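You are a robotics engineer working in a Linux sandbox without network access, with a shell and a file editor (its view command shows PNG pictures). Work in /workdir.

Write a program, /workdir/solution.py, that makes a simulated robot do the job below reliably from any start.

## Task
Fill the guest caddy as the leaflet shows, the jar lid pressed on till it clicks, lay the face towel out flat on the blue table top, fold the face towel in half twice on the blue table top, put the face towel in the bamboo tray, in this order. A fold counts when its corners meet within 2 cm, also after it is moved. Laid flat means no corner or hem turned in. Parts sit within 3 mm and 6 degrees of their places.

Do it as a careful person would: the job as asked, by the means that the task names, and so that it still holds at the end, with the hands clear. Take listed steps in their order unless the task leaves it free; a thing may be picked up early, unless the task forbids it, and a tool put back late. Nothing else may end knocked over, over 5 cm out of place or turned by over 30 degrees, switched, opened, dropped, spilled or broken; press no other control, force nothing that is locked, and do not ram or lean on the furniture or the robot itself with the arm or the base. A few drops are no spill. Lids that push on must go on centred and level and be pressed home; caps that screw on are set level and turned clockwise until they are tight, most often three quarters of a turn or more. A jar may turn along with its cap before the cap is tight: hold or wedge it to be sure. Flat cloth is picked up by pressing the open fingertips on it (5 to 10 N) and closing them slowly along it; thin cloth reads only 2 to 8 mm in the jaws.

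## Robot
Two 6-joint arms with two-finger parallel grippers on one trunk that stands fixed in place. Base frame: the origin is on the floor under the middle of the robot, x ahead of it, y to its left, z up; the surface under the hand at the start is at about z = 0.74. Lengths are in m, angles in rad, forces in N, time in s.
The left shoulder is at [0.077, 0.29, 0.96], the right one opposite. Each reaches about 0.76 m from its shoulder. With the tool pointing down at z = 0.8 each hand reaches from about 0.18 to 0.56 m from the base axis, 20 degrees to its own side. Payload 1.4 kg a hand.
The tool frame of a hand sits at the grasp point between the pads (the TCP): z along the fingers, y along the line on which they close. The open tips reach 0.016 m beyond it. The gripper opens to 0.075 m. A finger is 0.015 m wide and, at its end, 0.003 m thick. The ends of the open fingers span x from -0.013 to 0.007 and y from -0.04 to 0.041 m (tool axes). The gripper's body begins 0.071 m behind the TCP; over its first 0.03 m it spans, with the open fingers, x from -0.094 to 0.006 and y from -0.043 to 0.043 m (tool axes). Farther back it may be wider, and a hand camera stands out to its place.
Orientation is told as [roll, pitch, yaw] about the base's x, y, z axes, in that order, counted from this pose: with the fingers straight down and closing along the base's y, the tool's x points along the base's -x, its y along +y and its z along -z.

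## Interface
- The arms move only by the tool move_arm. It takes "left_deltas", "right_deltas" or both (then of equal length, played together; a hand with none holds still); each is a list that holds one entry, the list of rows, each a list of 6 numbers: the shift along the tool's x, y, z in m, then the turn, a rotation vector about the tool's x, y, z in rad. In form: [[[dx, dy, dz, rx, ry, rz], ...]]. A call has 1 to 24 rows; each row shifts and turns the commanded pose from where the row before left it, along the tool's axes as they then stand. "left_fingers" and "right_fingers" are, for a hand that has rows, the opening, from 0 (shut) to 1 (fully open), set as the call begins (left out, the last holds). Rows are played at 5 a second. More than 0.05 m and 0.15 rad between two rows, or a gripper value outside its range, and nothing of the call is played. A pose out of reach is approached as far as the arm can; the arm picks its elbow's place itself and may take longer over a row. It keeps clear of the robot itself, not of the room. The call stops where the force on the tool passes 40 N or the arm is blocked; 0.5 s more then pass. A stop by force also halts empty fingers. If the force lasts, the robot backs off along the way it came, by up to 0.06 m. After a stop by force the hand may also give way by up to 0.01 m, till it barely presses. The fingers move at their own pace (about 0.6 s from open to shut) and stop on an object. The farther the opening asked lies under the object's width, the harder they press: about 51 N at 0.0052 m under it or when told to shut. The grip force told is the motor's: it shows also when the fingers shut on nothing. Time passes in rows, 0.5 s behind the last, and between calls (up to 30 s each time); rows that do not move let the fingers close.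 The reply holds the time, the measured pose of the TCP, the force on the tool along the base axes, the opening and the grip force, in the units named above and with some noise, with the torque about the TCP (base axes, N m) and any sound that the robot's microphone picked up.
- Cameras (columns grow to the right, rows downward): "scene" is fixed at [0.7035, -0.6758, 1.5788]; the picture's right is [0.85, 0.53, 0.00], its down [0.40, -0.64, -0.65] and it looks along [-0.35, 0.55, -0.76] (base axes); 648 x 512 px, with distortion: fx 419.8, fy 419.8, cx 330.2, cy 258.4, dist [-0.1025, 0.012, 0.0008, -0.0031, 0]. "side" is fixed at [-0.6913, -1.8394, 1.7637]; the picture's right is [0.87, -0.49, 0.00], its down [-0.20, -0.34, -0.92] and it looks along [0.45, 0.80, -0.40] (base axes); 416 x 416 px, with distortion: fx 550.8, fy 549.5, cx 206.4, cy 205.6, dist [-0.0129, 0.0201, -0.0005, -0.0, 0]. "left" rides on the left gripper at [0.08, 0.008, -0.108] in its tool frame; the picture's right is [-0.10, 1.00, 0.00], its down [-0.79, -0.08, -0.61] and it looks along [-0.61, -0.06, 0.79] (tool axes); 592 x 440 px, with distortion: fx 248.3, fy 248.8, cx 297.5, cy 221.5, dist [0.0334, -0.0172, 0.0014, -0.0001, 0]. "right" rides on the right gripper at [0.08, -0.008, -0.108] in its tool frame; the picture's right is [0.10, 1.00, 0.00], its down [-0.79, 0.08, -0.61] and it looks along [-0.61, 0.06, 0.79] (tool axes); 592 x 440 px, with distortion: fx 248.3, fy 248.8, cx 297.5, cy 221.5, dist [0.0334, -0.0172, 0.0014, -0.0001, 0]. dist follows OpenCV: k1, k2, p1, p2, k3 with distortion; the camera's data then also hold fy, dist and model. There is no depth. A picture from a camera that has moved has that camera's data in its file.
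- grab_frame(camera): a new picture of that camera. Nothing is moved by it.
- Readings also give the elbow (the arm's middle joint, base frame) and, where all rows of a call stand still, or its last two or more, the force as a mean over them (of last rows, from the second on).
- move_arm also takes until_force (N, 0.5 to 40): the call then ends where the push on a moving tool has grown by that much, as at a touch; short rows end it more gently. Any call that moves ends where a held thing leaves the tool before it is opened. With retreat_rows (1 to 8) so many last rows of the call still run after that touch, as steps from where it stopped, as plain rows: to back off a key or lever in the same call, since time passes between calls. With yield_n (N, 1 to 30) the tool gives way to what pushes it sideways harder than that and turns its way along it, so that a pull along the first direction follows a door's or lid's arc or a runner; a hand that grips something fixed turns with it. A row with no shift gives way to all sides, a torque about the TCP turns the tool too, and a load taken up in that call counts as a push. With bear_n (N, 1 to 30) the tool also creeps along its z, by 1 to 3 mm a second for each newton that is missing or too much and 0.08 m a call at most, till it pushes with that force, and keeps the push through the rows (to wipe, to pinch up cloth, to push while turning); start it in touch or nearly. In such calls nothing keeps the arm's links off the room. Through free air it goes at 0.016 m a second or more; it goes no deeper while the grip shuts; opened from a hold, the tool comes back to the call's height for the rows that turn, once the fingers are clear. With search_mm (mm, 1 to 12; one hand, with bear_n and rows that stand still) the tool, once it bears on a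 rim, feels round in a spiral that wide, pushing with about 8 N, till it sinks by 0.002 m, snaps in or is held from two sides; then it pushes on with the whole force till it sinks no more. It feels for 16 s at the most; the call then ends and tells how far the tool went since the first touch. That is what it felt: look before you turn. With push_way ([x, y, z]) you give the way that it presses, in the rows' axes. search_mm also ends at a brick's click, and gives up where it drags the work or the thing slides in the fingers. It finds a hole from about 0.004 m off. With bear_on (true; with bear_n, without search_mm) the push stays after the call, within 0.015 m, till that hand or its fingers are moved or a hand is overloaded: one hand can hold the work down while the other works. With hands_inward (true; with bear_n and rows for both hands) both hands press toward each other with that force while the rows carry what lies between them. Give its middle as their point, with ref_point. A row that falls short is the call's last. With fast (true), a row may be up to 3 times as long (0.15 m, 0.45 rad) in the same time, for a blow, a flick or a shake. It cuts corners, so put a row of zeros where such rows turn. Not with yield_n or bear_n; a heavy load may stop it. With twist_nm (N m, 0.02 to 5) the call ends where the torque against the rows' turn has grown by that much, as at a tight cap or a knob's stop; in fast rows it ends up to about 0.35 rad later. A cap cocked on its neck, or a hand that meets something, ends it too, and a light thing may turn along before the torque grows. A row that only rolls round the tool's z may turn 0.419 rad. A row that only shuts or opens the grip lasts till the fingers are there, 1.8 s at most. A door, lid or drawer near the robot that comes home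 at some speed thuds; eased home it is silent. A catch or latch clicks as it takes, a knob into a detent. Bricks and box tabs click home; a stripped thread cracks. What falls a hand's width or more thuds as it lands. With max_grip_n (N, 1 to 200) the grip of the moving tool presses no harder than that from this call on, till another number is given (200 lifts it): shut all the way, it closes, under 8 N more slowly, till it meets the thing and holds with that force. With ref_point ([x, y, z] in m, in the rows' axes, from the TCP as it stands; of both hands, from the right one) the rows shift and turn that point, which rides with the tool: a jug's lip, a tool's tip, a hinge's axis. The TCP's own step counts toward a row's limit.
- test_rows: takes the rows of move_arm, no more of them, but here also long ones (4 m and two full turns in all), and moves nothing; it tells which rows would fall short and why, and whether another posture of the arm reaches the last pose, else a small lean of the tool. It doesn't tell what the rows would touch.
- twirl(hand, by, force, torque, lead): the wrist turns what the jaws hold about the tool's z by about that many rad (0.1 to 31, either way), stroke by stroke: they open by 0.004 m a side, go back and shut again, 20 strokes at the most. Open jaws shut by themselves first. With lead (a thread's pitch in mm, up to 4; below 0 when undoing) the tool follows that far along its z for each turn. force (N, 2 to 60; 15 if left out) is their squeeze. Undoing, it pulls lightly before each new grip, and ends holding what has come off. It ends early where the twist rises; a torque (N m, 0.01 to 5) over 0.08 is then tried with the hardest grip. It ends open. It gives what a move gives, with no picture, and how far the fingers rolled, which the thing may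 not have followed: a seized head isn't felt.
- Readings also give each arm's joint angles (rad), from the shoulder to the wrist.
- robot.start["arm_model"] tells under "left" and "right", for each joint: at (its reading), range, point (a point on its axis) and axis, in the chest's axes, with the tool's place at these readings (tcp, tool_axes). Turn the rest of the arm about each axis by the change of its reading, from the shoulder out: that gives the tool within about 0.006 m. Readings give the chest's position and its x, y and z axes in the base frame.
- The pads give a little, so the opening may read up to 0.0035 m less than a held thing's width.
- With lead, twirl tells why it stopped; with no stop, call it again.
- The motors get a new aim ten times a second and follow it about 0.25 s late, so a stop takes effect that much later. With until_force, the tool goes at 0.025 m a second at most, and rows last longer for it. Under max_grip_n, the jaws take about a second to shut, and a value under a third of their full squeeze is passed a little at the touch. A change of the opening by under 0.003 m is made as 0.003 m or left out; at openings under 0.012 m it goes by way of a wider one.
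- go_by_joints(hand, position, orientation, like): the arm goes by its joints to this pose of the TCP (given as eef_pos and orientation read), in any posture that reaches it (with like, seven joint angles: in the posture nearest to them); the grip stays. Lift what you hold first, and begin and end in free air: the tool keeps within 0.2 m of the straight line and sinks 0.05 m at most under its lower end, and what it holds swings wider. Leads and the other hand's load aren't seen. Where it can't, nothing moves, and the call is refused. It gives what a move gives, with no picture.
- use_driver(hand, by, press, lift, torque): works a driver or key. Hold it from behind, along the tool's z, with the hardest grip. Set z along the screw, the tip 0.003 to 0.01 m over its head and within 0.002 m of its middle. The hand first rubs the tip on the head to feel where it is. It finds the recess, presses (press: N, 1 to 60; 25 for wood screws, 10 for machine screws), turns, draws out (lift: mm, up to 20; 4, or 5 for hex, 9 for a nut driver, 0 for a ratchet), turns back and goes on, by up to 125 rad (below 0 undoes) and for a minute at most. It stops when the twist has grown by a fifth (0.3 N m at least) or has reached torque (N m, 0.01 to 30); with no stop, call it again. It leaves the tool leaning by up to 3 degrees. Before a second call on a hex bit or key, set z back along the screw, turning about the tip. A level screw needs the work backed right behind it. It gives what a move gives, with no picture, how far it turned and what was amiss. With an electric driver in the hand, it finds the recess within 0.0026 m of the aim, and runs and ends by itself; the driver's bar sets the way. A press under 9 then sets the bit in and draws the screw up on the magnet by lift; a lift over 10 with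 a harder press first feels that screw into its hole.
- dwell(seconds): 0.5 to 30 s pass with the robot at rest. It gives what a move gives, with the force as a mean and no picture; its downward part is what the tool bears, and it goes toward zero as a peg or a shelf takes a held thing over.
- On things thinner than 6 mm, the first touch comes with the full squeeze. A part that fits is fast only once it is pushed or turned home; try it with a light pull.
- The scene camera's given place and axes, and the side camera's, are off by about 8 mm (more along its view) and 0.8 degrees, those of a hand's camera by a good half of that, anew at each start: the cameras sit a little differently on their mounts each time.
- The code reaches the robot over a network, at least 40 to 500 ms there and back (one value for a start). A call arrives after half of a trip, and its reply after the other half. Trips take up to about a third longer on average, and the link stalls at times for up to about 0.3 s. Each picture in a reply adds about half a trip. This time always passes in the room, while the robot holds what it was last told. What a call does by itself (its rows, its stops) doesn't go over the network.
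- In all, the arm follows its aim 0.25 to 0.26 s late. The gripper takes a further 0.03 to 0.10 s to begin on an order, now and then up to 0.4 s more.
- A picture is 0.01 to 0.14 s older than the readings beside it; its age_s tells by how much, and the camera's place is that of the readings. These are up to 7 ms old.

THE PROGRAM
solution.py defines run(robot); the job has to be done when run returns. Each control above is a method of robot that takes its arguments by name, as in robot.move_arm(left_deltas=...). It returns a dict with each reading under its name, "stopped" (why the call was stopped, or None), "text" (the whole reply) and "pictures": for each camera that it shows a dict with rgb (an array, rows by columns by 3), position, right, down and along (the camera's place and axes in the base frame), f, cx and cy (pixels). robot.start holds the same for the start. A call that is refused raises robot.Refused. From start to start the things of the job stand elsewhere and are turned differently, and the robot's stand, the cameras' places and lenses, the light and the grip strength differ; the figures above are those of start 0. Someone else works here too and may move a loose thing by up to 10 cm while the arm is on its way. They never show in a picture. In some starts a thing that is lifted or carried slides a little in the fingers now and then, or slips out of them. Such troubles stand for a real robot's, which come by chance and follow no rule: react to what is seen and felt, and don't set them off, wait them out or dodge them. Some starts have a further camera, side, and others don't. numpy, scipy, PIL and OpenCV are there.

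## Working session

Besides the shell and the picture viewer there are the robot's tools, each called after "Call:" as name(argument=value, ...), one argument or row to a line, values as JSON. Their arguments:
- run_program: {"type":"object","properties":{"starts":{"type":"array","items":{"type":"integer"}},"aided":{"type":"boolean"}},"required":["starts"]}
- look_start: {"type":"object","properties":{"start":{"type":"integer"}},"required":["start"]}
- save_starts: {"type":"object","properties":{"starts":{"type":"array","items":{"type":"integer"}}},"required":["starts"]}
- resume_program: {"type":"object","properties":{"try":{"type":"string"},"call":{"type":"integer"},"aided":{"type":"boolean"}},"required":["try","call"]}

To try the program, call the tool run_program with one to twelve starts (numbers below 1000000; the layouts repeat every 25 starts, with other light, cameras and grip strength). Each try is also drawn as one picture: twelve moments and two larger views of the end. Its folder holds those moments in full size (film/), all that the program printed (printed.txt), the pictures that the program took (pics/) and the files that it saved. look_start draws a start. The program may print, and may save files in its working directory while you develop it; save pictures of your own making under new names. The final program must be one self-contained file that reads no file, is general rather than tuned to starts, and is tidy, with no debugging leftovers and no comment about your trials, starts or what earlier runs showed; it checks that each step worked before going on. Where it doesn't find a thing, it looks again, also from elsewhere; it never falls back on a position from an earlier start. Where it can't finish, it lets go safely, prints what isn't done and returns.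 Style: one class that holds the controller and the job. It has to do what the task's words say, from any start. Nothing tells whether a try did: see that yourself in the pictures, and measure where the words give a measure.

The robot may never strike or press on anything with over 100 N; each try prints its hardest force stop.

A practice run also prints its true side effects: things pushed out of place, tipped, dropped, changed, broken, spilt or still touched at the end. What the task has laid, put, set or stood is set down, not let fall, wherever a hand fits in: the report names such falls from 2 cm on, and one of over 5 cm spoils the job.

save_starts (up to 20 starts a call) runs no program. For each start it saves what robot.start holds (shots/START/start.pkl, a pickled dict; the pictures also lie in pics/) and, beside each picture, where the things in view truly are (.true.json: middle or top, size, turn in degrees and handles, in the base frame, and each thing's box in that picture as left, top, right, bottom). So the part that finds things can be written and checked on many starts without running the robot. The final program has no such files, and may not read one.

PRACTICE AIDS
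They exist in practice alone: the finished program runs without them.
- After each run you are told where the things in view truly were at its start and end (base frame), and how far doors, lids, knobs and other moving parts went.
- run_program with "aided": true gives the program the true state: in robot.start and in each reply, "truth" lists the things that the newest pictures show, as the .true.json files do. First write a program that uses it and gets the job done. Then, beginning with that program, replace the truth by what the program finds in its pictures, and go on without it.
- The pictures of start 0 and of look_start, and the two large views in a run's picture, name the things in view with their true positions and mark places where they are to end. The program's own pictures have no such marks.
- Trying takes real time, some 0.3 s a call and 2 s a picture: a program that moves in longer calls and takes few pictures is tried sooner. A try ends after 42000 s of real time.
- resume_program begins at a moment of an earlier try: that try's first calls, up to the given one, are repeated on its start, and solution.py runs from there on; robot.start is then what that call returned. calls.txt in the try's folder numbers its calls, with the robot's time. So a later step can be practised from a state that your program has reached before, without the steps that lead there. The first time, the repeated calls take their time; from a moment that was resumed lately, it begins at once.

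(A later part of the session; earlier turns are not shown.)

```bash
cd /workdir; cat src/50_core.py src/55_move.py
```

```text
# ---------------------------------------------------------------------------- the controller

# What the filter holds.  For each arm: the lasting and the passing errors of its joint readings,
# the turn and shift of its camera on the mount, and the shift of the whole arm.  Then x, y and
# yaw of the caddy and of the tray.
LASTING = {"left": np.arange(0, 6), "right": np.arange(21, 27)}
PASSING = {"left": np.arange(6, 12), "right": np.arange(27, 33)}
MOUNT = {"left": np.arange(12, 18), "right": np.arange(33, 39)}
SHIFT = {"left": np.arange(18, 21), "right": np.arange(39, 42)}
LANDMARK = {"caddy": np.arange(42, 45), "tray": np.arange(45, 48)}
PASSING_SPREAD = np.array([0.0015, 0.002, 0.002, 0.002, 0.002, 0.003])

STIFFNESS = np.array([80.0, 80.0, 80.0, 40.0, 10.0, 10.0])   # of the joints, N m per rad
LAG = np.array([0.004, 0.016, 0.009, 0.01, 0.007, 0.007])    # of a joint behind its aim, rad

# Where the hands look from at first: x, y, yaw and pitch.
LOOKOUTS = {
    "left": [(0.38, 0.26, 0.0, 0.25), (0.37, 0.42, 1.2, 0.0), (0.36, 0.2, -1.1, 0.0),
             (0.27, 0.44, 0.1, 0.0)],
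    "right": [(0.29, -0.36, 0.0, 0.05), (0.39, -0.42, -0.9, 0.0), (0.38, -0.34, 0.9, 0.0),
              (0.39, -0.08, 0.8, 0.25)]}
PITCHES = (0.0, 0.15, 0.3, 0.45, 0.6, 0.7, -0.2, -0.4, -0.6)


class GuestCaddyJob:
    """The robot's controller, and the job in terms of it."""

    def __init__(self, robot):
        self.robot, self.reading = robot, robot.start
        chest = np.array(robot.start["chest position"])
        self.arms = {hand: chain(robot.start["arm_model"][hand], chest) for hand in HANDS}
        self.aims = {hand: self.angles(hand) for hand in HANDS}
        self.adrift = set()
        self.sag, self.lag = dict.fromkeys(HANDS, np.zeros(6)), dict.fromkeys(HANDS, LAG)
        self.last_seen = dict(self.aims)
        self.mean, self.spread = np.zeros(48), np.zeros((48, 48))
        self.cameras, self.table = {}, {}
        for hand in HANDS:
            self.reset(LASTING[hand], [0.02, 0.02, 0.025, 0.05, 0.05, 0.05])
            self.reset(SHIFT[hand], [0.003] * 3)
            # Straight ahead of the shoulder the readings put the TCP within millimetres, so the
            # two errors largely cancel there.
            arm = self.arms[hand]
            ahead = reach(arm, at(arm.points[0] + [0.34, 0.0, 0.0], TABLE + 0.06), DOWN)[0]
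            tcp, _, *joints = forward(arm, ahead)
            tie = np.eye(len(self.mean))
            tie[np.ix_(SHIFT[hand], LASTING[hand])] = -jacobian(tcp, *joints)[3:]
            self.spread = tie @ self.spread @ tie.T
            self.reset(PASSING[hand], PASSING_SPREAD)
            self.reset(MOUNT[hand], [0.008] * 3 + [0.005] * 3)
            view = make_view(robot.start["pictures"][hand])
            p, axes = self.read_pose(hand)
            self.cameras[hand] = ((view.place - p) @ axes, view.axes @ axes)
            self.table[hand] = np.array([130.0, 145.0, 160.0])
        self.fingers_seen = set()
        self.things, self.held, self.seated, self.heard = {}, {}, [], []
        self.table_front = self.leaflet = self.heap = None
        self.had_mishap = False
        self.cloth = np.empty((0, 2))
        self.hems_tried, self.tugs = [], 0

    # ------------------------------------------------------------------------ where the arms are

    def read_pose(self, hand):
        turn = Rotation.from_euler("xyz", self.reading[hand + "_orientation"])
        return np.array(self.reading[hand + "_eef_pos"]), turn.as_matrix() @ DOWN

    def angles(self, hand, pose=None):
        """The joint angles that go with a pose as it is read, by default the present one."""
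        arm = self.arms[hand]
        near = np.array(self.reading[hand + "_joint angles"])[arm.used]
        return inverse(arm, *(pose or self.read_pose(hand)), near, margin=-0.1)[0]

    def true_arm(self, hand):
        """The chain that turns the angles read into the true pose."""
        arm, shift = self.arms[hand], self.mean[SHIFT[hand]]
        zero = arm.zero - self.mean[LASTING[hand]] - self.mean[PASSING[hand]]
        return Record(**{**vars(arm), "zero": zero, "points": arm.points + shift,
                         "tcp": arm.tcp + shift})

    def pose(self, hand):
        """The TCP and the tool's axes as they truly are."""
        return forward(self.true_arm(hand), self.angles(hand))[:2]

    def reset(self, entries, spread, mean=0.0):
        self.spread[entries, :] = self.spread[:, entries] = 0.0
        self.spread[entries, entries] = np.square(spread)
        self.mean[entries] = mean

    def learn(self, slope, before, fit):
        """Takes a fit into the filter; before is the covariance that the fit began with."""
        gain = self.spread @ slope.T @ np.linalg.inv(before)
        self.mean += gain @ fit.twist
        self.spread -= gain @ (before - fit.spread) @ gain.T
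        self.spread = (self.spread + self.spread.T) / 2
        for name, entries in LANDMARK.items():
            if name in self.things:
                x, y, yaw = self.mean[entries]
                self.things[name] = Record(p=np.array([x, y, TABLE]), axes=yawed(yaw))
        self.things.update({name: self.seat(name) for name in self.seated})

    def place_camera(self, view):
        """Gives a hand's view the place that its camera truly had, as far as that is known."""
        view.tcp, view.tool, *view.joints = forward(self.true_arm(view.hand), view.angles)
        (place, axes), mount = self.cameras[view.hand], self.mean[MOUNT[view.hand]]
        view.place = view.tcp + view.tool @ (place + mount[3:])
        view.axes = axes @ rot(mount[:3]).T @ view.tool.T

    def view_slope(self, view, p, rides=False):
        """How the filter's entries turn and shift a thing at p in the view."""
        slope, hand = np.zeros((6, len(self.mean))), view.hand
        slope[:3, MOUNT[hand][:3]] = slope[3:, MOUNT[hand][3:]] = -view.tool
        slope[3:, MOUNT[hand][:3]] = skew(p - view.place) @ view.tool
        if not rides:
            slope[:, LASTING[hand]] = slope[:, PASSING[hand]] = -jacobian(p, *view.joints)
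            slope[3:, SHIFT[hand]] = -np.eye(3)
        return slope

    # ------------------------------------------------------------------------ looking

    def picture(self, hand):
        """A picture from a hand at rest; the best of a few where they come overexposed."""
        views, (place, axes) = [], self.cameras[hand]
        for _ in range(4):
            view = make_view(self.robot.grab_frame(camera=hand)["pictures"][hand])
            tool = view.axes.T @ axes
            view.hand, view.angles = hand, self.angles(hand, (view.place - tool @ place, tool))
            if np.abs(view.angles - self.angles(hand)).max() > 0.015:
                self.reading, views = self.robot.dwell(seconds=0.7), []
                continue
            views.append(view)
            if glare(view) < 0.12:
                break
        return min(views or [view], key=glare)

    def look(self, hand):
        """A new picture from a hand, with all that it tells of the arm's errors taken in."""
        view = self.picture(hand)
        kept = np.exp(-np.abs(view.angles - self.last_seen[hand]).max() / 0.3)
        entries = PASSING[hand]
        self.mean[entries] *= kept
        self.spread[entries, :] *= kept
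        self.spread[:, entries] *= kept
        self.spread[entries, entries] += (1.05 - kept ** 2) * PASSING_SPREAD ** 2
        self.last_seen[hand] = view.angles
        self.place_camera(view)
        colour = table_colour(view)
        self.table[hand] = self.table[hand] if colour is None else colour
        balance(view, self.table[hand])
        if hand not in self.fingers_seen and self.reading[hand + "_opening"] > 0.074:
            self.see_fingers(view)
        view.own = hand_mask(view, self.reading[hand + "_opening"])
        view.landmarks = [name for name in LANDMARK if self.see_landmark(view, name)]
        return view

    def see_fingers(self, view):
        slope = self.view_slope(view, view.tcp, rides=True)
        before = slope @ self.spread @ slope.T + np.diag([0.004] * 3 + [0.0005] * 3) ** 2
        fit = fit_fingers(view, view.tcp, view.tool, before)
        if fit.share > 0.8:
            self.learn(slope, before, fit)
            self.place_camera(view)
            self.fingers_seen.add(view.hand)

    def covered(self, view, *but):
        """Mask of what hides other things in the view: the robot and the parts."""
        things = [(name, thing.p, thing.axes) for name, thing in self.things.items()
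                  if name in SEATS and name not in but and name not in self.held]
        for name, grip in self.held.items():
            if name not in but and grip.hand == view.hand:
                things.append((name, view.tcp + view.tool @ grip.p, view.tool @ grip.axes))
        return hidden_by(view, things)

    def see_landmark(self, view, name):
        """Fits the caddy or the tray where it is known to be; failing that, wherever it shows."""
        hidden, entries = self.covered(view), LANDMARK[name]
        mask = colour_mask(view, SHAPES[name].colours)
        if name in self.things:
            thing = self.things[name]
            shown = overlap(view, name, mask, hidden, thing.p, thing.axes)[1]
            if shown < 0.12:
                return False
            self.spread[entries, entries] += np.square([0.0002, 0.0002, 0.001])
            found = locate(view, name, [self.mean[entries]], hidden)
            if any(self.fit_landmark(view, name, hidden, start) for start in (found, thing) if start):
                return True
            if shown < 0.3:
                return False
        found = locate(view, name, blob_seeds(view, name, hidden, on_table), hidden)
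        if found is None or found.score < 0.45:
            return False
        saved = self.mean.copy(), self.spread.copy(), dict(self.things)
        yaw = wrap(heading(found.axes[:, 0]), min(SHAPES[name].period, np.pi))
        for half_turn in (0.0, np.pi)[:1 + (name == "caddy")]:
            found.axes = yawed(yaw + half_turn)
            self.reset(entries, [0.1, 0.1, 0.3], [*found.p[:2], yaw + half_turn])
            self.things[name] = found
            if self.fit_landmark(view, name, hidden, found, least=130):
                return True
        self.mean, self.spread, self.things = saved
        return False

    def fit_landmark(self, view, name, hidden, start, least=50):
        thing = self.things[name]
        slope = self.view_slope(view, thing.p)
        slope[[3, 4, 2], LANDMARK[name]] = 1.0
        before = slope @ self.spread @ slope.T + np.diag([0.001] * 3 + [0.0002] * 3) ** 2
        fit = fit_thing(view, name, thing.p, thing.axes, before, hidden, start)
        surprise = fit.twist @ np.linalg.solve(before, fit.twist)
        if fit.share < 0.6 or fit.count < least or surprise > 60:
            return False
        self.learn(slope, before, fit)
        self.place_camera(view)
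        return True

    # ------------------------------------------------------------------------ moving

    def play(self, aims, fingers=None, **options):
        """Takes the hands' aims through lists of joint angles, one row each; tells of a stop."""
        aims = {hand: np.array([self.aims[hand], *angles]) for hand, angles in aims.items()}
        while True:
            rows = {hand: self.rows(hand, angles) for hand, angles in aims.items()}
            long = np.any([(norm(r[:, :3]) > 0.048) | (norm(r[:, 3:]) > 0.145)
                           for r in rows.values()], 0)
            if not long.any():
                break
            i = np.flatnonzero(long)
            aims = {hand: np.insert(q, i + 1, (q[i] + q[i + 1]) / 2, 0) for hand, q in aims.items()}
        for hand, opening in (fingers or {}).items():
            options[hand + "_fingers"] = float(np.clip(opening / OPENING, 0.0, 1.0))
        for first in range(0, len(long), 24):
            for hand in aims:
                options[hand + "_deltas"] = [rows[hand][first:first + 24].tolist()]
            self.reading = self.robot.move_arm(**options)
            self.heard.append(self.reading.get("heard", ""))
            stop = self.reading["stopped"] or next(
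                (key for key in self.reading if "out of reach" in key), None)
            for hand in aims:
                self.aims[hand] = aims[hand][:first + 25][-1]
                if stop or "bear_n" in options:
                    self.aims[hand] = self.angles(hand)
                    self.adrift.add(hand)
            if stop:
                break
        return stop

    def rows(self, hand, angles):
        poses = [forward(self.arms[hand], q)[:2] for q in angles]
        return np.array([[*(p2 - p1) @ axes1, *rotvec(axes1.T @ axes2)]
                         for (p1, axes1), (p2, axes2) in zip(poses, poses[1:])])

    def force(self, hand):
        return np.array(self.reading.get(hand + "_mean force", self.reading[hand + "_wrist_force"]))

    def route(self, hand, poses, counts):
        """Joint angles along even arcs round the shoulder through true poses, in so many steps."""
        arm, angles = self.true_arm(hand), [self.angles(hand)]
        for (p, axes), count in zip(poses, counts):
            begin, (end, miss) = angles[-1], reach(arm, p, axes, 0.02)
            if miss > 0.004:
                raise Trouble(f"the {hand} hand cannot reach {np.round(p, 3)}")
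            here, there = (forward(arm, q)[0] - arm.points[0] for q in (begin, end))
            swing = wrap(heading(there) - heading(here))
            for share in np.arange(1, count + 1) / count:
                q = begin + share * (end - begin)
                offset = yawed(share * swing) @ (here + share * (there @ yawed(swing) - here))
                angles.append(inverse(arm, arm.points[0] + offset, forward(arm, q)[1], q, 0.02)[0])
        return np.array(angles)

    def routes(self, paths, step):
        """Routes of equal length for hands that move together."""
        counts = []
        for hand, poses in paths.items():
            stops = [self.pose(hand), *poses]
            counts.append([max(1.0, norm(p2 - p1) / step, norm(rotvec(axes2 @ axes1.T)) / 0.12)
                           for (p1, axes1), (p2, axes2) in zip(stops, stops[1:])])
        counts = np.ceil(np.max(counts, 0) - 1e-3).astype(int)
        return {hand: self.route(hand, poses, counts) for hand, poses in paths.items()}

    def lead(self, hand, angles):
        """How far the aim has to be ahead of the joints, for their friction, at each of the angles.
        It begins with how far it is ahead now."""
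        most = self.lag[hand]
        leads = [np.clip(self.aims[hand] - self.sag[hand] - angles[0], -most, most)]
        for step in np.diff(angles, axis=0):
            leads.append(np.clip(leads[-1] + 4 * step, -most, most))
        return np.array(leads)

    def move(self, paths, step=0.035, press=0.0, rest=0, **options):
        """Moves hands through their lists of true poses.

        With press they then push down with that force; rest adds rows that stand still.
        """
        routes, leads, aims = self.routes(paths, step), {}, {}
        for hand, angles in routes.items():
            leads[hand] = self.lead(hand, angles)
            aims[hand] = list(angles + self.sag[hand] + leads[hand])[1:]
            if press:
                push = self.give(hand, angles[-1], -press * UP)
                aims[hand] += [aims[hand][-1] + push * share for share in (0.34, 0.67, 1.0)]
            aims[hand] += aims[hand][-1:] * rest
        stop = self.play(aims, **options)
        if not stop and not press and "bear_n" not in options:
            for hand, angles in routes.items():
                self.learn_joints(hand, angles, leads[hand][-1])
        return stop

    def learn_joints(self, hand, angles, lead):
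        """Learns from where a free move has ended how the joints sag and lag; or, after a stop,
        where the robot's aim lies."""
        short = angles[-1] - self.angles(hand)
        if hand in self.adrift:
            self.aims[hand] = self.aims[hand] - short
            self.adrift.remove(hand)
            return
        sliding = (np.abs(lead) > 0.95 * self.lag[hand]) & (np.abs(angles[-1] - angles[0]) > 0.01)
        short = np.clip(short, -0.01, 0.01) * sliding
        self.sag[hand] = self.sag[hand] + 0.2 * short
        self.lag[hand] = np.clip(self.lag[hand] + 0.1 * short * np.sign(lead), 0.5 * LAG, 1.6 * LAG)

    def give(self, hand, q, force):
        """How far the aim has to lie beyond the joints for the tool to push with a force."""
        tcp, _, *joints = forward(self.arms[hand], q)
        return force @ jacobian(tcp, *joints)[3:] / STIFFNESS

    def settle(self, hand, pose, within=0.001, tries=3):
        """Nudges a free hand till its readings put it at the pose."""
        for _ in range(tries):
            p, axes = self.pose(hand)
            if norm((pose[0] - p) * [1, 1, 0.5]) < within and norm(rotvec(pose[1] @ axes.T)) < 0.02:
                break
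            q = self.angles(hand)
            wanted = inverse(self.true_arm(hand), *pose, q)[0]
            before, after = self.lead(hand, [q, wanted])
            change = wanted - q + 0.7 * (after - before)
            self.play({hand: [self.aims[hand] + share * change for share in (0.7, 1.0, 1.0)]})

    def go(self, hand, *poses, opening=None, **options):
        fingers = None if opening is None else {hand: opening}
        return self.move({hand: poses}, fingers=fingers, **options)

    def grip(self, openings, rows=3, **options):
        """Opens or shuts fingers while the hands stand still."""
        return self.play({hand: [self.aims[hand]] * rows for hand in openings}, openings, **options)
```

```bash
cd /workdir; cat src/57_plan.py src/60_find.py
```

```text
    # ------------------------------------------------------------------------ choosing poses

    def solids(self, *but):
        return [solid_of(name, thing) for name, thing in self.things.items()
                if name not in but and name not in self.held] + [self.leaflet] * bool(self.leaflet)

    def reaches(self, hand, *poses, opening=OPENING):
        """Whether the arm takes these poses with something to spare."""
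        arm = self.true_arm(hand)
        for p, axes in poses:
            if norm(p - 0.22 * axes[:, 2] - arm.points[1]) > 0.56:
                return False
            q, miss = reach(arm, p, axes, 0.08)
            if (miss > 5e-4 or body_gap(self.arms[hand], q, opening) < 0.0
                    or inverse(arm, p + 0.012 * unit(p - arm.points[1]), axes, q, 0.08)[1] > 5e-4):
                return False
        return True

    def room(self, hand, pose, opening, rise, solids):
        """The gap that a hand keeps on its way down to a pose; -1 where it cannot get there."""
        poses = [raised(pose, height) for height in {0.0, rise / 2, rise}]
        least = min(gaps(hand_points(*pose, opening), solids).min() for pose in poses)
        return least if least > 0 and self.reaches(hand, *poses, opening=opening) else -1.0

    def apart(self, poses, opening=OPENING):
        return arms_gap(self.arms, {hand: reach(self.true_arm(hand), *poses[hand])[0]
                                    for hand in HANDS}, opening)

    def bearing(self, hand, p):
        return heading(at(p, 0.0) - self.arms[hand].points[0])

    def lifted(self, hand, pose, level):
        """The pose raised to a level, and drawn in or out as far as the arm needs for that."""
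        p, axes = pose
        inward = unit(at(self.arms[hand].points[0] - p, 0.0))
        for pull in sorted(np.arange(-0.08, 0.2, 0.02), key=abs):
            high = at(p, max(p[2], level)) + pull * inward, axes
            if self.reaches(hand, high):
                return high
        return pose

    def leeway(self, paths, opening):
        """By how much moving hands keep farther from things than they should; below 0 if not."""
        routes = self.routes(paths, 0.02)
        arms = {hand: self.true_arm(hand) for hand in HANDS}
        angles, solids, table = {hand: self.angles(hand) for hand in HANDS}, self.solids(), []
        solids += [self.heap] * bool(self.heap) + [TOP] * bool(self.held)
        for stage in zip(*routes.values()):
            angles.update(zip(routes, stage))
            row = [[arms_gap(self.arms, angles, opening) + 0.01]]
            for hand in routes:
                p, axes, joints, _ = forward(arms[hand], angles[hand])
                points = [hand_points(p, axes, opening)] + [
                    (np.vstack(SHAPES[name].bodies) @ grip.axes.T + grip.p) @ axes.T + p
                    for name, grip in self.held.items() if grip.hand == hand]
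                row += [[body_gap(self.arms[hand], angles[hand], opening) + 0.01],
                        gaps(np.vstack(points), solids), gaps(joints[3:], solids) - 0.04]
            table.append(np.concatenate(row))
        wanted = np.minimum(0.02, np.minimum(table[0], table[-1]) - 0.004)
        return (np.array(table) - wanted).min()

    def ways(self, goals):
        """Paths to the goals, the lowest first; a part is rather carried round things than over."""
        yield {hand: [goal] for hand, goal in goals.items()}
        if self.held and list(goals) == ["left"]:
            (p, axes), (end, end_axes) = self.pose("left"), goals["left"]
            aside = at(turned_left(unit((end - p)[:2])), 0.0)
            for shift, share in product((0.0, 0.05, -0.05, 0.1, -0.1), (0.7, 0.5, 0.3, 0.0)):
                spot = p + share * (end - p) + shift * aside
                turned = rot(share * rotvec(end_axes @ axes.T)) @ axes
                via = [(at(spot, z), turned) for z in (p[2], max(p[2], end[2]))]
                if spot[0] > self.near_edge() + 0.03 and self.reaches("left", *via):
                    yield {"left": [*via, goals["left"]]}
        for level in np.arange(0.8, 1.01, 0.02) if self.held else (0.82, 0.86, 0.9, 0.95, 1.0):
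            yield {hand: [self.lifted(hand, pose, level) for pose in (self.pose(hand), goal)] + [goal]
                   for hand, goal in goals.items()}

    def near_edge(self):
        return max(self.table_front or 0.0, STAND.half[0] - 0.02)

    def travel(self, goals, opening=None):
        """Takes hands to their poses by the lowest way that is clear."""
        fingers = None if opening is None else dict.fromkeys(goals, opening)
        width = opening or max(self.reading[hand + "_opening"] for hand in goals)
        for _ in range(2):
            ways = []
            for paths in self.ways(goals):
                ways.append((self.leeway(paths, width), paths))
                if ways[-1][0] >= 0:
                    break
            leeway, paths = max(ways, key=lambda way: way[0])
            if leeway < -0.012 and len(goals) > 1:
                self.park("left")
                self.travel({"right": goals["right"]}, opening)
                return self.travel({"left": goals["left"]}, opening)
            if leeway < -0.012:
                raise Trouble("no clear way for the " + " and ".join(goals) + " hand")
            stop = self.move(paths, 0.02 if self.held else 0.035, fingers=fingers)
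            if not stop or all(norm(self.pose(hand)[0] - goals[hand][0]) < 0.012 for hand in goals):
                return
            if "out of reach" not in stop:
                break
        raise Trouble(stop)

    def vantage(self, hand, points):
        """A pose from which the hand's camera shows most of the points, steeply and from near."""
        place, camera = self.cameras[hand]
        shoulder = self.arms[hand].points[0]
        facing, poses, costs = self.bearing(hand, points.mean(0)), [], []
        spots = np.array([at(shoulder + far * yawed(facing + swing)[:, 0], z) for far, swing, z in product(
            np.arange(0.2, 0.56, 0.04), (-0.6, -0.3, 0.0, 0.3, 0.6), (0.92, 0.96, 1.0, 1.04, 1.08))])
        for yaw, pitch in product(np.arange(-1.6, 1.61, 0.4), (-0.15, 0.0, 0.15, 0.3, 0.45)):
            axes = tool_axes(facing + yaw, pitch)
            eyes = spots + axes @ place
            rays = points - eyes[:, None]
            x, y, depth = np.moveaxis(rays @ axes @ camera.T, -1, 0)
            x, y = np.abs(x) / np.maximum(depth, 0.01), y / np.maximum(depth, 0.01)
            shown = (x < 1.1) & (np.abs(y) < 0.82) & ((y < -0.15) | (x > np.minimum(0.55 + 0.75 * y, 0.8)))
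            cost = 3 * (1 - shown.mean(1)) + (norm(rays[..., :2]) / -rays[..., 2]).mean(1) \
                + norm(rays).mean(1)
            poses += [(spot, axes) for spot in spots]
            costs += list(np.where(eyes[:, 0] > STAND.half[0] + 0.01, cost, np.inf))
        return next(poses[i] for i in np.argsort(costs)
                    if self.room(hand, poses[i], OPENING, 0.0, self.solids()) > 0.025)

    def rest_pose(self, hand):
        return np.array([0.29, SIDE[hand] * 0.42, 0.99]), tool_axes(SIDE[hand] * 0.3, 0.05)

    def park(self, *hands):
        """Takes empty hands out to their own sides."""
        goals = {hand: self.rest_pose(hand) for hand in hands
                 if norm(self.pose(hand)[0] - self.rest_pose(hand)[0]) > 0.03}
        if goals:
            if arms_gap(self.arms, {hand: self.angles(hand) for hand in HANDS}, OPENING) < 0.025:
                self.move({hand: [self.lifted(hand, (p + [0.0, SIDE[hand] * 0.03, 0.02], axes), 0.0)]
                           for hand in HANDS for p, axes in [self.pose(hand)]}, step=0.015)
            self.travel(goals, OPENING)

    # ------------------------------------------------------------------------ finding things

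    def survey(self, hands, shift=0.0):
        """Pictures from the hands' lookouts, or from beside them."""
        views = []
        for lookouts in zip(*(LOOKOUTS[hand] for hand in hands)):
            self.travel({hand: self.lifted(hand, (at([x + 0.4 * shift, y - SIDE[hand] * shift], 0.99),
                                                  tool_axes(yaw + 4 * shift, pitch)), 0.0)
                         for hand, (x, y, yaw, pitch) in zip(hands, lookouts)},
                        None if self.held else OPENING)
            views += [self.look(hand) for hand in hands]
        for view in views:
            self.place_camera(view)
        return views

    def see_room(self, views):
        """Finds the table's front edge and the leaflet."""
        table, _ = plan_map(views, [colour_mask(view, ["table"]) for view in views], TABLE)
        white, _ = plan_map(views, [colour_mask(view, ["white"]) for view in views], TABLE)
        beyond, _ = plan_map(views, [view.light < -0.45 for view in views], TABLE)
        ahead = PLAN[..., 0] - self.things["caddy"].p[0]
        front = straight_edge(beyond * (ahead < -0.1), table)
        leaflet = straight_edge(table * (ahead > 0.0), white)
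        if front is not None:
            self.table_front = front[:, 0].max()
        if leaflet is not None:
            self.leaflet = leaflet_solid(leaflet, table)

    def level(self, name, xy):
        """The height of what a part at this place stands on."""
        seat, caddy = self.seat(name), solid_of("caddy", self.things["caddy"])
        if norm(xy[:2] - seat.p[:2]) < 0.007 and set(HOLDS[name].bed) <= {"caddy", *self.seated}:
            return seat.p[2]
        return TABLE + 2 * caddy.half[2] * (gaps(at(xy, TABLE + 0.01)[None], [caddy])[0] < 0)

    def appearance(self, view, name, z):
        """The shape that a part shows as it stands at a level, and the mask of what hides it."""
        if z != self.seat(name).p[2]:
            return name, self.covered(view, name)
        return "sunken " * (name != "lid") + name, self.covered(view, name, *HOLDS[name].bed)

    def see_part(self, views, name, near=None):
        """Finds a part, anywhere or near a place; tells if it did.  After a mishap it may lie on
        its side."""
        def allowed(x, y):
            point = np.array([[x, y, TABLE + 0.01]])
            return (self.near_edge() < x < self.things["caddy"].p[0] + 0.2 and -0.3 < y < 0.68
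                    and gaps(point, self.solids(*SHAPES)).min() > 0.0
                    and (near is None or norm(point[0, :2] - near[:2]) < 0.16))

        def seeds(view, z, lying):
            if z == seat.p[2]:
                return [(*seat.p[:2], yaw_of(seat.axes))]
            return [seed for seed in blob_seeds(view, name, self.covered(view, name), allowed, z, lying)
                    if z == TABLE or self.level(name, np.array(seed)) > TABLE]

        def best_near(view, poses, z, lying):
            looks, hidden = self.appearance(view, name, z)
            return locate(view, looks, poses, hidden, z, lying)

        best, seat = Record(score=0.55), self.seat(name)
        stances = [(z, False) for z in (TABLE, TABLE + SHAPES["caddy"].size[2], seat.p[2])]
        for stance in stances + [(TABLE, True)] * (self.had_mishap and name in TOPPLES):
            found = []
            for view in views:
                thing = best_near(view, seeds(view, *stance), *stance)
                if (thing and thing.score > 0.4 and self.level(name, thing.seed) == stance[0]
                        and all(norm(thing.p - other.p) > 0.01 for other in found)):
                    found.append(thing)
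            for thing in found:
                again = [best_near(view, [thing.seed], *stance) for view in views]
                scores = [a.score if norm(a.p - thing.p) < 0.02 else 0.0 for a in again if a]
                thing.score = np.mean(sorted(scores)[-2:])
                if thing.score > best.score:
                    best = self.things[name] = thing
        return best.score > 0.55

    def fit_part(self, view, name, least=0.4):
        """Sharpens a part's place by its outline in a near view; tells if it fits.  Of a lying
        part it also finds which end is the top."""
        thing = self.things[name]
        starts, turn = [thing], 0.1 if SHAPES[name].period or lies(thing) else 1e-4
        if lies(thing):
            starts.append(Record(p=thing.p + SHAPES[name].size[2] * thing.axes[:, 2],
                                 axes=yawed(np.pi) @ thing.axes))
        spread = np.diag([0.004, 0.004, turn, 0.004, 0.004, 0.0007]) ** 2
        looks, hidden = self.appearance(view, name, thing.p[2])
        fit, start = max(((fit_closely(view, looks, start.p, start.axes, spread, hidden), start)
                          for start in starts), key=lambda pair: pair[0].count)
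        if fit.share > least:
            self.things[name] = Record(p=at(fit.p, thing.p[2]), axes=yawed(fit.twist[2]) @ start.axes)
        return fit.share > least

    def leans(self, view, name):
        """Whether a part in its seat rides on an edge."""
        thing = self.things[name]
        looks, hidden = self.appearance(view, name, thing.p[2])
        spread = np.diag([0.1] * 3 + [0.004] * 3) ** 2
        return norm(fit_closely(view, looks, thing.p, thing.axes, spread, hidden).twist[:2]) > 0.11

    def find(self, names, hands=("left",)):
        """Looks for things from ever new places till all are found, and for other lost parts."""
        for shift in (0.0, 0.05, -0.05):
            views = self.survey(hands, shift)
            yellow, _ = plan_map(views, [colour_mask(view, ["towel"]) for view in views], CLOTH)
            self.cloth = PLAN[::10, ::10][yellow[::10, ::10] > 0.35]
            if "caddy" in self.things:
                if self.leaflet is None or self.table_front is None:
                    self.see_room(views)
                for name in SEATS:
                    if name not in self.things:
                        self.see_part(views, name)
            if all(name in self.things for name in names):
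                return
        raise Trouble("cannot find the " + ", ".join(n for n in names if n not in self.things))
```

```bash
cd /workdir; cat src/65_parts.py src/90_job.py
```

```text
    # ------------------------------------------------------------------------ planning holds

    def seat(self, name):
        """The pose in which a part belongs."""
        caddy, (along, height) = self.things["caddy"], SEATS[name]
        return Record(p=caddy.p + caddy.axes @ [0.0, along, height], axes=caddy.axes)

    def obstacles(self, name, thing, but=()):
        """What the hand has to keep off as it holds a part at a place, cloth included."""
        near = self.cloth[norm(self.cloth - thing.p[:2]) < 0.06]
        bed = HOLDS[name].bed if thing.p[2] > TABLE and not lies(thing) else ()
        return self.solids(name, *but, *bed) + [
            solid(at(xy, TABLE), np.eye(3), (0.006, 0.006, 0.025), 0.006) for xy in near]

    def hold_pose(self, name, thing, grip, yaw, pitch):
        axes, height = tool_axes(yaw, pitch), HOLDS[name].height
        if grip.rights:
            return thing.p + (height + 0.008) * thing.axes[:, 2] - 0.01 * axes[:, 2], axes
        height += 0.01 * max(0.0, np.sin(pitch)) + 0.003 * (name == "soap" and thing.p[2] > TABLE)
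        return thing.p + height * UP + grip.aside * axes[:, 1] - axes @ PAD, axes

    def sightline(self, pose, point, solids):
        """The gap beside the left camera's line of sight to a point."""
        line = np.linspace(pose[0] + pose[1] @ self.cameras["left"][0], point, 15)
        return min(gaps(line, solids).min(), gaps(line, [STAND]).min() - 0.015)

    def best_hold(self, name, thing, grip, pitch, taking=False, but=()):
        """How much room the left hand has at best round a part, and its yaw for that."""
        facing, rise = self.bearing("left", thing.p), HOLDS[name].rise
        yaws = facing + np.arange(-2.0, 2.01, 0.2)
        if SHAPES[name].period:
            yaws = yaw_of(thing.axes) + grip.turn + np.array([0.0, np.pi])
        if lies(thing):
            yaws = yaw_of(thing.axes) + np.array([np.pi * (pitch > 0)])
        best, solids = (-1.0, 0.0), self.obstacles(name, thing, but)
        opening = min(grip.width + (0.024 if taking else 0.01), OPENING)
        for yaw in sorted(wrap(yaws - facing) + facing, key=lambda y: abs(y - facing / 2)):
            bias = 0.001 * abs(yaw - facing / 2)
            pose = self.hold_pose(name, thing, grip, yaw, pitch)
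            room = min(0.01, gaps(HAND_BODY @ pose[1].T + pose[0], [TOP])[0] - 0.003)
            if taking:
                top = thing.p + SHAPES[name].size[2] * thing.axes[:, 2]
                room = min(room, self.sightline(raised(pose, rise), top, solids))
            if room > max(0.0, best[0] + bias):
                best = max(best, (min(room, self.room("left", pose, opening, rise, solids)) - bias, yaw))
        return best

    def plan_hold(self, name, goal, least=0.001, but=()):
        """The grip, and the hand's yaw and pitch at the part and at the goal; None where they
        leave less than the least room.  A lying part is turned up about the jaws' line."""
        plans, thing = [], self.things[name]
        for i, grip in enumerate([HOLDS[name].righting] if lies(thing) else HOLDS[name].grips):
            for pitch in PITCHES:
                put_pitch = pitch + grip.rights * (-np.pi / 2 if pitch > 0 else np.pi / 2)
                take, yaw = self.best_hold(name, thing, grip, pitch, True, but)
                put, put_yaw = self.best_hold(name, goal, grip, put_pitch) if take > least else (0, 0)
                if put > least:
                    pose = self.hold_pose(name, goal, grip, put_yaw, put_pitch)
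                    stretch = max(0.0, 1.1 - reach(self.true_arm("left"), *pose)[0][2])
                    value = min(take, put) + 0.2 * (take + put) - 0.01 * stretch \
                        - 0.006 * max(abs(pitch), abs(put_pitch)) - 0.004 * bool(i)
                    plans.append(Record(grip=grip, yaw=yaw, pitch=pitch, put_yaw=put_yaw,
                                        put_pitch=put_pitch, value=value))
            if any(plan.value > 0.006 for plan in plans):
                break
        return max(plans, key=lambda plan: plan.value, default=None)

    def free_places(self, name):
        """Places on the table where a part may wait, the freest first."""
        caddy, solids = self.things["caddy"], self.solids(*[name] * lies(self.things[name]))

        def freedom(xy):
            return min(0.09, gaps(at(xy, TABLE + 0.01)[None], solids).min(),
                       *norm(self.cloth - xy)) - 0.1 * norm(xy - self.things[name].p[:2])

        places = np.array(list(product(np.arange(max(self.near_edge() + 0.07, 0.28), 0.52, 0.03),
                                       caddy.p[1] + np.arange(-0.3, 0.2, 0.03))))
        return [Record(p=at(xy, TABLE), axes=caddy.axes)
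                for xy in sorted(places, key=freedom, reverse=True)[:12]]

    # ------------------------------------------------------------------------ handling parts

    def approach(self, name, goal):
        """Brings the open hand over a part, till a picture from there shows it where it should be.
        Gives the plan for its hold."""
        for _ in range(4):
            if name not in self.things:
                self.find([name])
            plan, before = self.plan_hold(name, goal), self.things[name]
            if plan is None:
                raise Trouble(f"no room to take the {name}")
            pose = self.hold_pose(name, before, plan.grip, plan.yaw, plan.pitch)
            self.travel({"left": raised(pose, HOLDS[name].rise)}, min(OPENING, plan.grip.width + 0.024))
            view = self.look("left")
            if not self.fit_part(view, name, 0.6):
                if not self.see_part([view], name, before.p):
                    del self.things[name]
                    continue
                self.fit_part(view, name)
            thing = self.things[name]
            if lies(thing) != lies(before):
                break
            turn = wrap(yaw_of(thing.axes) - yaw_of(before.axes), np.pi)
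            turn *= bool(SHAPES[name].period or lies(thing))
            if norm(thing.p - before.p) < 0.008 and abs(turn) < 0.2:
                plan.yaw += turn
                return plan
        raise Trouble(f"the {name} is not as it seemed")

    def pick(self, name, goal):
        """Takes a part up in a hold that also suits its goal."""
        hand, hold, plan = "left", HOLDS[name], self.approach(name, goal)
        pose = self.hold_pose(name, self.things[name], plan.grip, plan.yaw, plan.pitch)
        stop = self.go(hand, raised(pose, hold.rise - 0.005), raised(pose, 0.001), step=0.015)
        self.settle(hand, pose, 0.002)
        aimed_at = self.things[name]
        if stop or not self.fit_part(self.look(hand), name) \
                or norm(self.things[name].p - aimed_at.p) > 0.012:
            raise Trouble(stop or f"the {name} is not between the fingers")
        (p, axes), thing = self.pose(hand), self.things[name]
        self.grip({hand: 0.0}, max_grip_n=hold.force)
        squared = yawed(wrap(yaw_of(axes) - plan.grip.turn - yaw_of(thing.axes), np.pi)) @ thing.axes
        middle = (thing.p + hold.height * thing.axes[:, 2] - p) @ axes * [1, 0, 1]
        self.held[name] = Record(
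            hand=hand, plan=plan, axes=axes.T @ squared,
            p=middle - [0.0, plan.grip.aside, 0.0] - hold.height * squared[:, 2] @ axes)
        lift = 0.016 + hold.depth * (thing.p[2] == self.seat(name).p[2])
        stop = self.has(name) and self.go(hand, raised(pose, lift), step=0.008)
        if stop or not self.has(name):
            raise Trouble(stop or f"missed the {name}")

    def has(self, name):
        """Whether the jaws stand as wide as the part that they are meant to hold."""
        width = self.held[name].plan.grip.width
        return abs(self.reading["left_opening"] - width + 0.001) < min(0.005, 0.55 * width)

    def see_held(self, view, name):
        """Finds where the part sits in the fingers, in which it may have slid or swung."""
        held, turn = self.held[name], np.kron(np.eye(2), view.tool)
        p, axes = view.tcp + view.tool @ held.p, view.tool @ held.axes
        hidden, rocks = self.covered(view, *SEATS), 0.01 + abs(held.plan.grip.aside)
        firm, slid = (
            fit_closely(view, name, p, axes, turn @ np.diag(spread) ** 2 @ turn.T, hidden, shifts)
            for spread, shifts in (([rocks, 0.015, 0.02, 0.003, 0.0007, 0.002], (0.0, 0.004, -0.004)),
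                                   ([rocks, 0.1, 0.02, 0.006, 0.0007, 0.006], (0.0, 0.007, -0.007, 0.014))))
        swung = norm(slid.twist[:3]) > 0.09 and slid.count > firm.count
        fit = slid if swung or slid.count > 1.12 * firm.count else firm
        if fit.share < 0.4 or not self.has(name):
            raise Trouble(f"the {name} is not where it was in the fingers")
        held.p, held.axes = (fit.p - view.tcp) @ view.tool, view.tool.T @ fit.axes

    def carry_pose(self, name, goal):
        """The pose of the hand that has the held part at the goal."""
        held = self.held[name]
        axes = goal.axes @ held.axes.T
        turn = wrap(held.plan.put_yaw - yaw_of(axes))
        if SHAPES[name].period:
            turn = np.pi * round(turn / np.pi)
        axes = yawed(turn) @ axes
        return goal.p - axes @ held.p, axes

    def release(self, name):
        """Opens the left hand's fingers a little and lifts them clear."""
        opening = np.clip(self.reading["left_opening"] + 0.011, 0.018, OPENING)
        self.grip({"left": opening})
        if self.reading["left_opening"] < opening - 0.005:
            raise Trouble(f"the fingers have no room to let go of the {name}")
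        del self.held[name]
        pose, rise = self.pose("left"), HOLDS[name].rise
        self.go("left", raised(pose, rise - 0.02), self.lifted("left", pose, pose[0][2] + rise), step=0.015)

    def set_down(self, name, place):
        """Stands the held part on the table."""
        self.travel({"left": raised(self.carry_pose(name, place), 0.02)})
        with suppress(Trouble):
            self.see_held(self.look("left"), name)
        if self.go("left", self.carry_pose(name, place), step=0.006, press=4.0, rest=1):
            raise Trouble(f"could not set the {name} down")
        self.go("left", self.pose("left"))
        self.things[name] = place
        self.release(name)

    def set_aside(self, name, least):
        """Stands a part up at a free place, if there is that much room; tells if it did."""
        for place in self.free_places(name)[::2]:
            if self.plan_hold(name, place, least):
                self.pick(name, place)
                self.set_down(name, place)
                return True
        return False

    def make_room(self, name, least):
        """Sets aside a part that keeps the hand from this one, or else this one itself; tells
        if it did."""
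        loose = [other for other in SEATS if other in self.things and other not in self.seated]
        loose.sort(key=lambda other: norm(self.things[other].p - self.things[name].p))
        goal = self.free_places(name)[0] if lies(self.things[name]) else self.seat(name)
        hindering = [other for other in loose[1:4] if self.plan_hold(name, goal, least, [other])]
        return any(self.set_aside(other, least) for other in hindering + loose[:3])

    def stand_up(self, name):
        """Has a good look at a part that seems to have fallen over, and stands it up again."""
        self.travel({"left": self.vantage("left", self.things[name].p + circle(0.08, 0.0))}, OPENING)
        view = self.look("left")
        if not (self.see_part([view], name, self.things[name].p) and self.fit_part(view, name)):
            del self.things[name]
        elif lies(self.things[name]) and not (self.set_aside(name, 0.002) or self.make_room(name, 0.002)):
            raise Trouble(f"no room to stand the {name} up")

    def insert(self, name):
        """Lines the held part up just over its seat and lowers it; anew where it does not go home."""
        hand, depth = "left", HOLDS[name].depth
        for nudge in NUDGES:
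            for _ in range(3):
                goal = raised(self.carry_pose(name, self.seat(name)), depth + 0.016)
                self.travel({hand: goal})
                view = self.look(hand)
                self.see_held(view, name)
                if "caddy" not in view.landmarks:
                    self.travel({hand: self.vantage(hand, self.things["caddy"].p + circle(0.13, 0.0))})
                    self.look(hand)
                elif norm(self.carry_pose(name, self.seat(name))[0] - goal[0]) < depth + 0.024:
                    break
            else:
                raise Trouble("the caddy does not stay in sight")
            for over in (0.009, 0.004):
                p, axes = self.carry_pose(name, self.seat(name))
                pose = p + at(axes[:2, :2] @ nudge, 0.0), axes
                self.go(hand, raised(pose, depth + over), step=0.005, rest=1)
                if over > 0.005:
                    self.see_held(self.look(hand), name)
            self.settle(hand, raised(pose, depth + over), 0.001, 5)
            if self.goes_home(name, pose):
                return self.release(name)
            self.go(hand, raised(pose, depth + 0.012), step=0.008)
        raise Trouble(f"the {name} does not go into its seat")

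    def goes_home(self, name, pose):
        """Lowers the part; the lid has to click and the others to sink in.  The soap has no walls
        to guide it, so it is lined up just clear of the dish's floor."""
        def sunk():
            if name == "lid":
                return "snap" in "".join(self.heard)
            return self.pose(hand)[0][2] < pose[0][2] + 0.0028

        hand, self.heard = "left", []
        if name == "soap":
            pose = raised(pose, 0.003)
            self.go(hand, pose, step=0.004, rest=1)
            self.settle(hand, pose, 0.001, 8)
            return norm((self.pose(hand)[0] - pose[0]) * [1, 1, 0.5]) < 0.0014
        self.go(hand, pose, step=0.005, press=3.0, rest=1)
        for force in (12.0, 18.0, 24.0, 30.0) * (name == "lid"):
            if not sunk():
                self.go(hand, self.pose(hand), press=force, rest=1)
        home = sunk()
        self.go(hand, self.pose(hand))
        return home

    def check_seated(self, name):
        """Looks at the part that was just let go; from farther off too, where it does not show."""
        for again in (False, True):
            self.things[name] = self.seat(name)
            if again:
                self.travel({"left": self.vantage("left", self.seat(name).p + circle(0.06, 0.0))})
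            view = self.look("left")
            self.things[name] = self.seat(name)
            if self.fit_part(view, name):
                break
        else:
            del self.things[name]
            raise Trouble(f"the {name} is not in its seat")
        thing, seat = self.things[name], self.seat(name)
        askew = norm(thing.p - seat.p) > (0.0025 if name == "soap" else 0.006)
        if SHAPES[name].period:
            askew |= abs(wrap(yaw_of(thing.axes) - yaw_of(seat.axes), np.pi)) > 0.08 or self.leans(view, name)
        if askew:
            raise Trouble(f"the {name} is not right in its seat")
        self.seated.append(name)

    def free_hand(self):
        """After a mishap: sets down what the left hand still has, and lifts the hand clear."""
        for name in list(self.held):
            self.grip({"left": 0.0}, max_grip_n=HOLDS[name].force)
            plan = self.held[name].plan
            for place in self.free_places(name) * self.has(name):
                room, plan.put_yaw = self.best_hold(name, place, plan.grip, plan.put_pitch)
                if room > 0.003:
                    self.go("left", raised(self.pose("left"), HOLDS[name].depth + 0.006), step=0.008)
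                    return self.set_down(name, place)
            del self.things[name]
            self.release(name)
        if self.pose("left")[0][2] < 0.85:
            self.go("left", self.lifted("left", self.pose("left"), 0.86), step=0.015)

    def seat_part(self, name):
        for attempt in range(12):
            try:
                self.free_hand()
                if name not in self.things:
                    self.find([name])
                least = ROOMY if attempt < 2 else 0.001
                if lies(self.things[name]):
                    self.stand_up(name)
                elif self.plan_hold(name, self.seat(name), least) or not self.make_room(name, least):
                    self.pick(name, self.seat(name))
                    self.insert(name)
                    return self.check_seated(name)
            except Trouble as trouble:
                self.had_mishap = True
                print("Caddy:", trouble)
        raise Trouble(f"the {name} is not in its seat")

    # ------------------------------------------------------------------------ the job

    def look_around(self):
        with suppress(Trouble):
            self.find([*LANDMARK, *SEATS], HANDS)
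        if any(name not in self.things for name in LANDMARK):
            raise Trouble("cannot find the caddy and the tray")
        self.park("right")

    def do_job(self):
        steps = [("find the things", self.look_around)]
        steps += [(f"put the {name} in its place", partial(self.seat_part, name)) for name in SEATS]
        steps += [("fold the towel and put it in the tray", self.do_towel)]
        try:
            while steps:
                steps[0][1]()
                del steps[0]
        except (Trouble, self.robot.Refused) as trouble:
            print(f"Giving up: {trouble}.  Not done:", "; ".join(words for words, _ in steps))
        else:
            print("The job is done.")
        with suppress(Trouble, self.robot.Refused):
            if self.held:
                self.free_hand()
            self.park(*HANDS)


def run(robot):
    GuestCaddyJob(robot).do_job()
```

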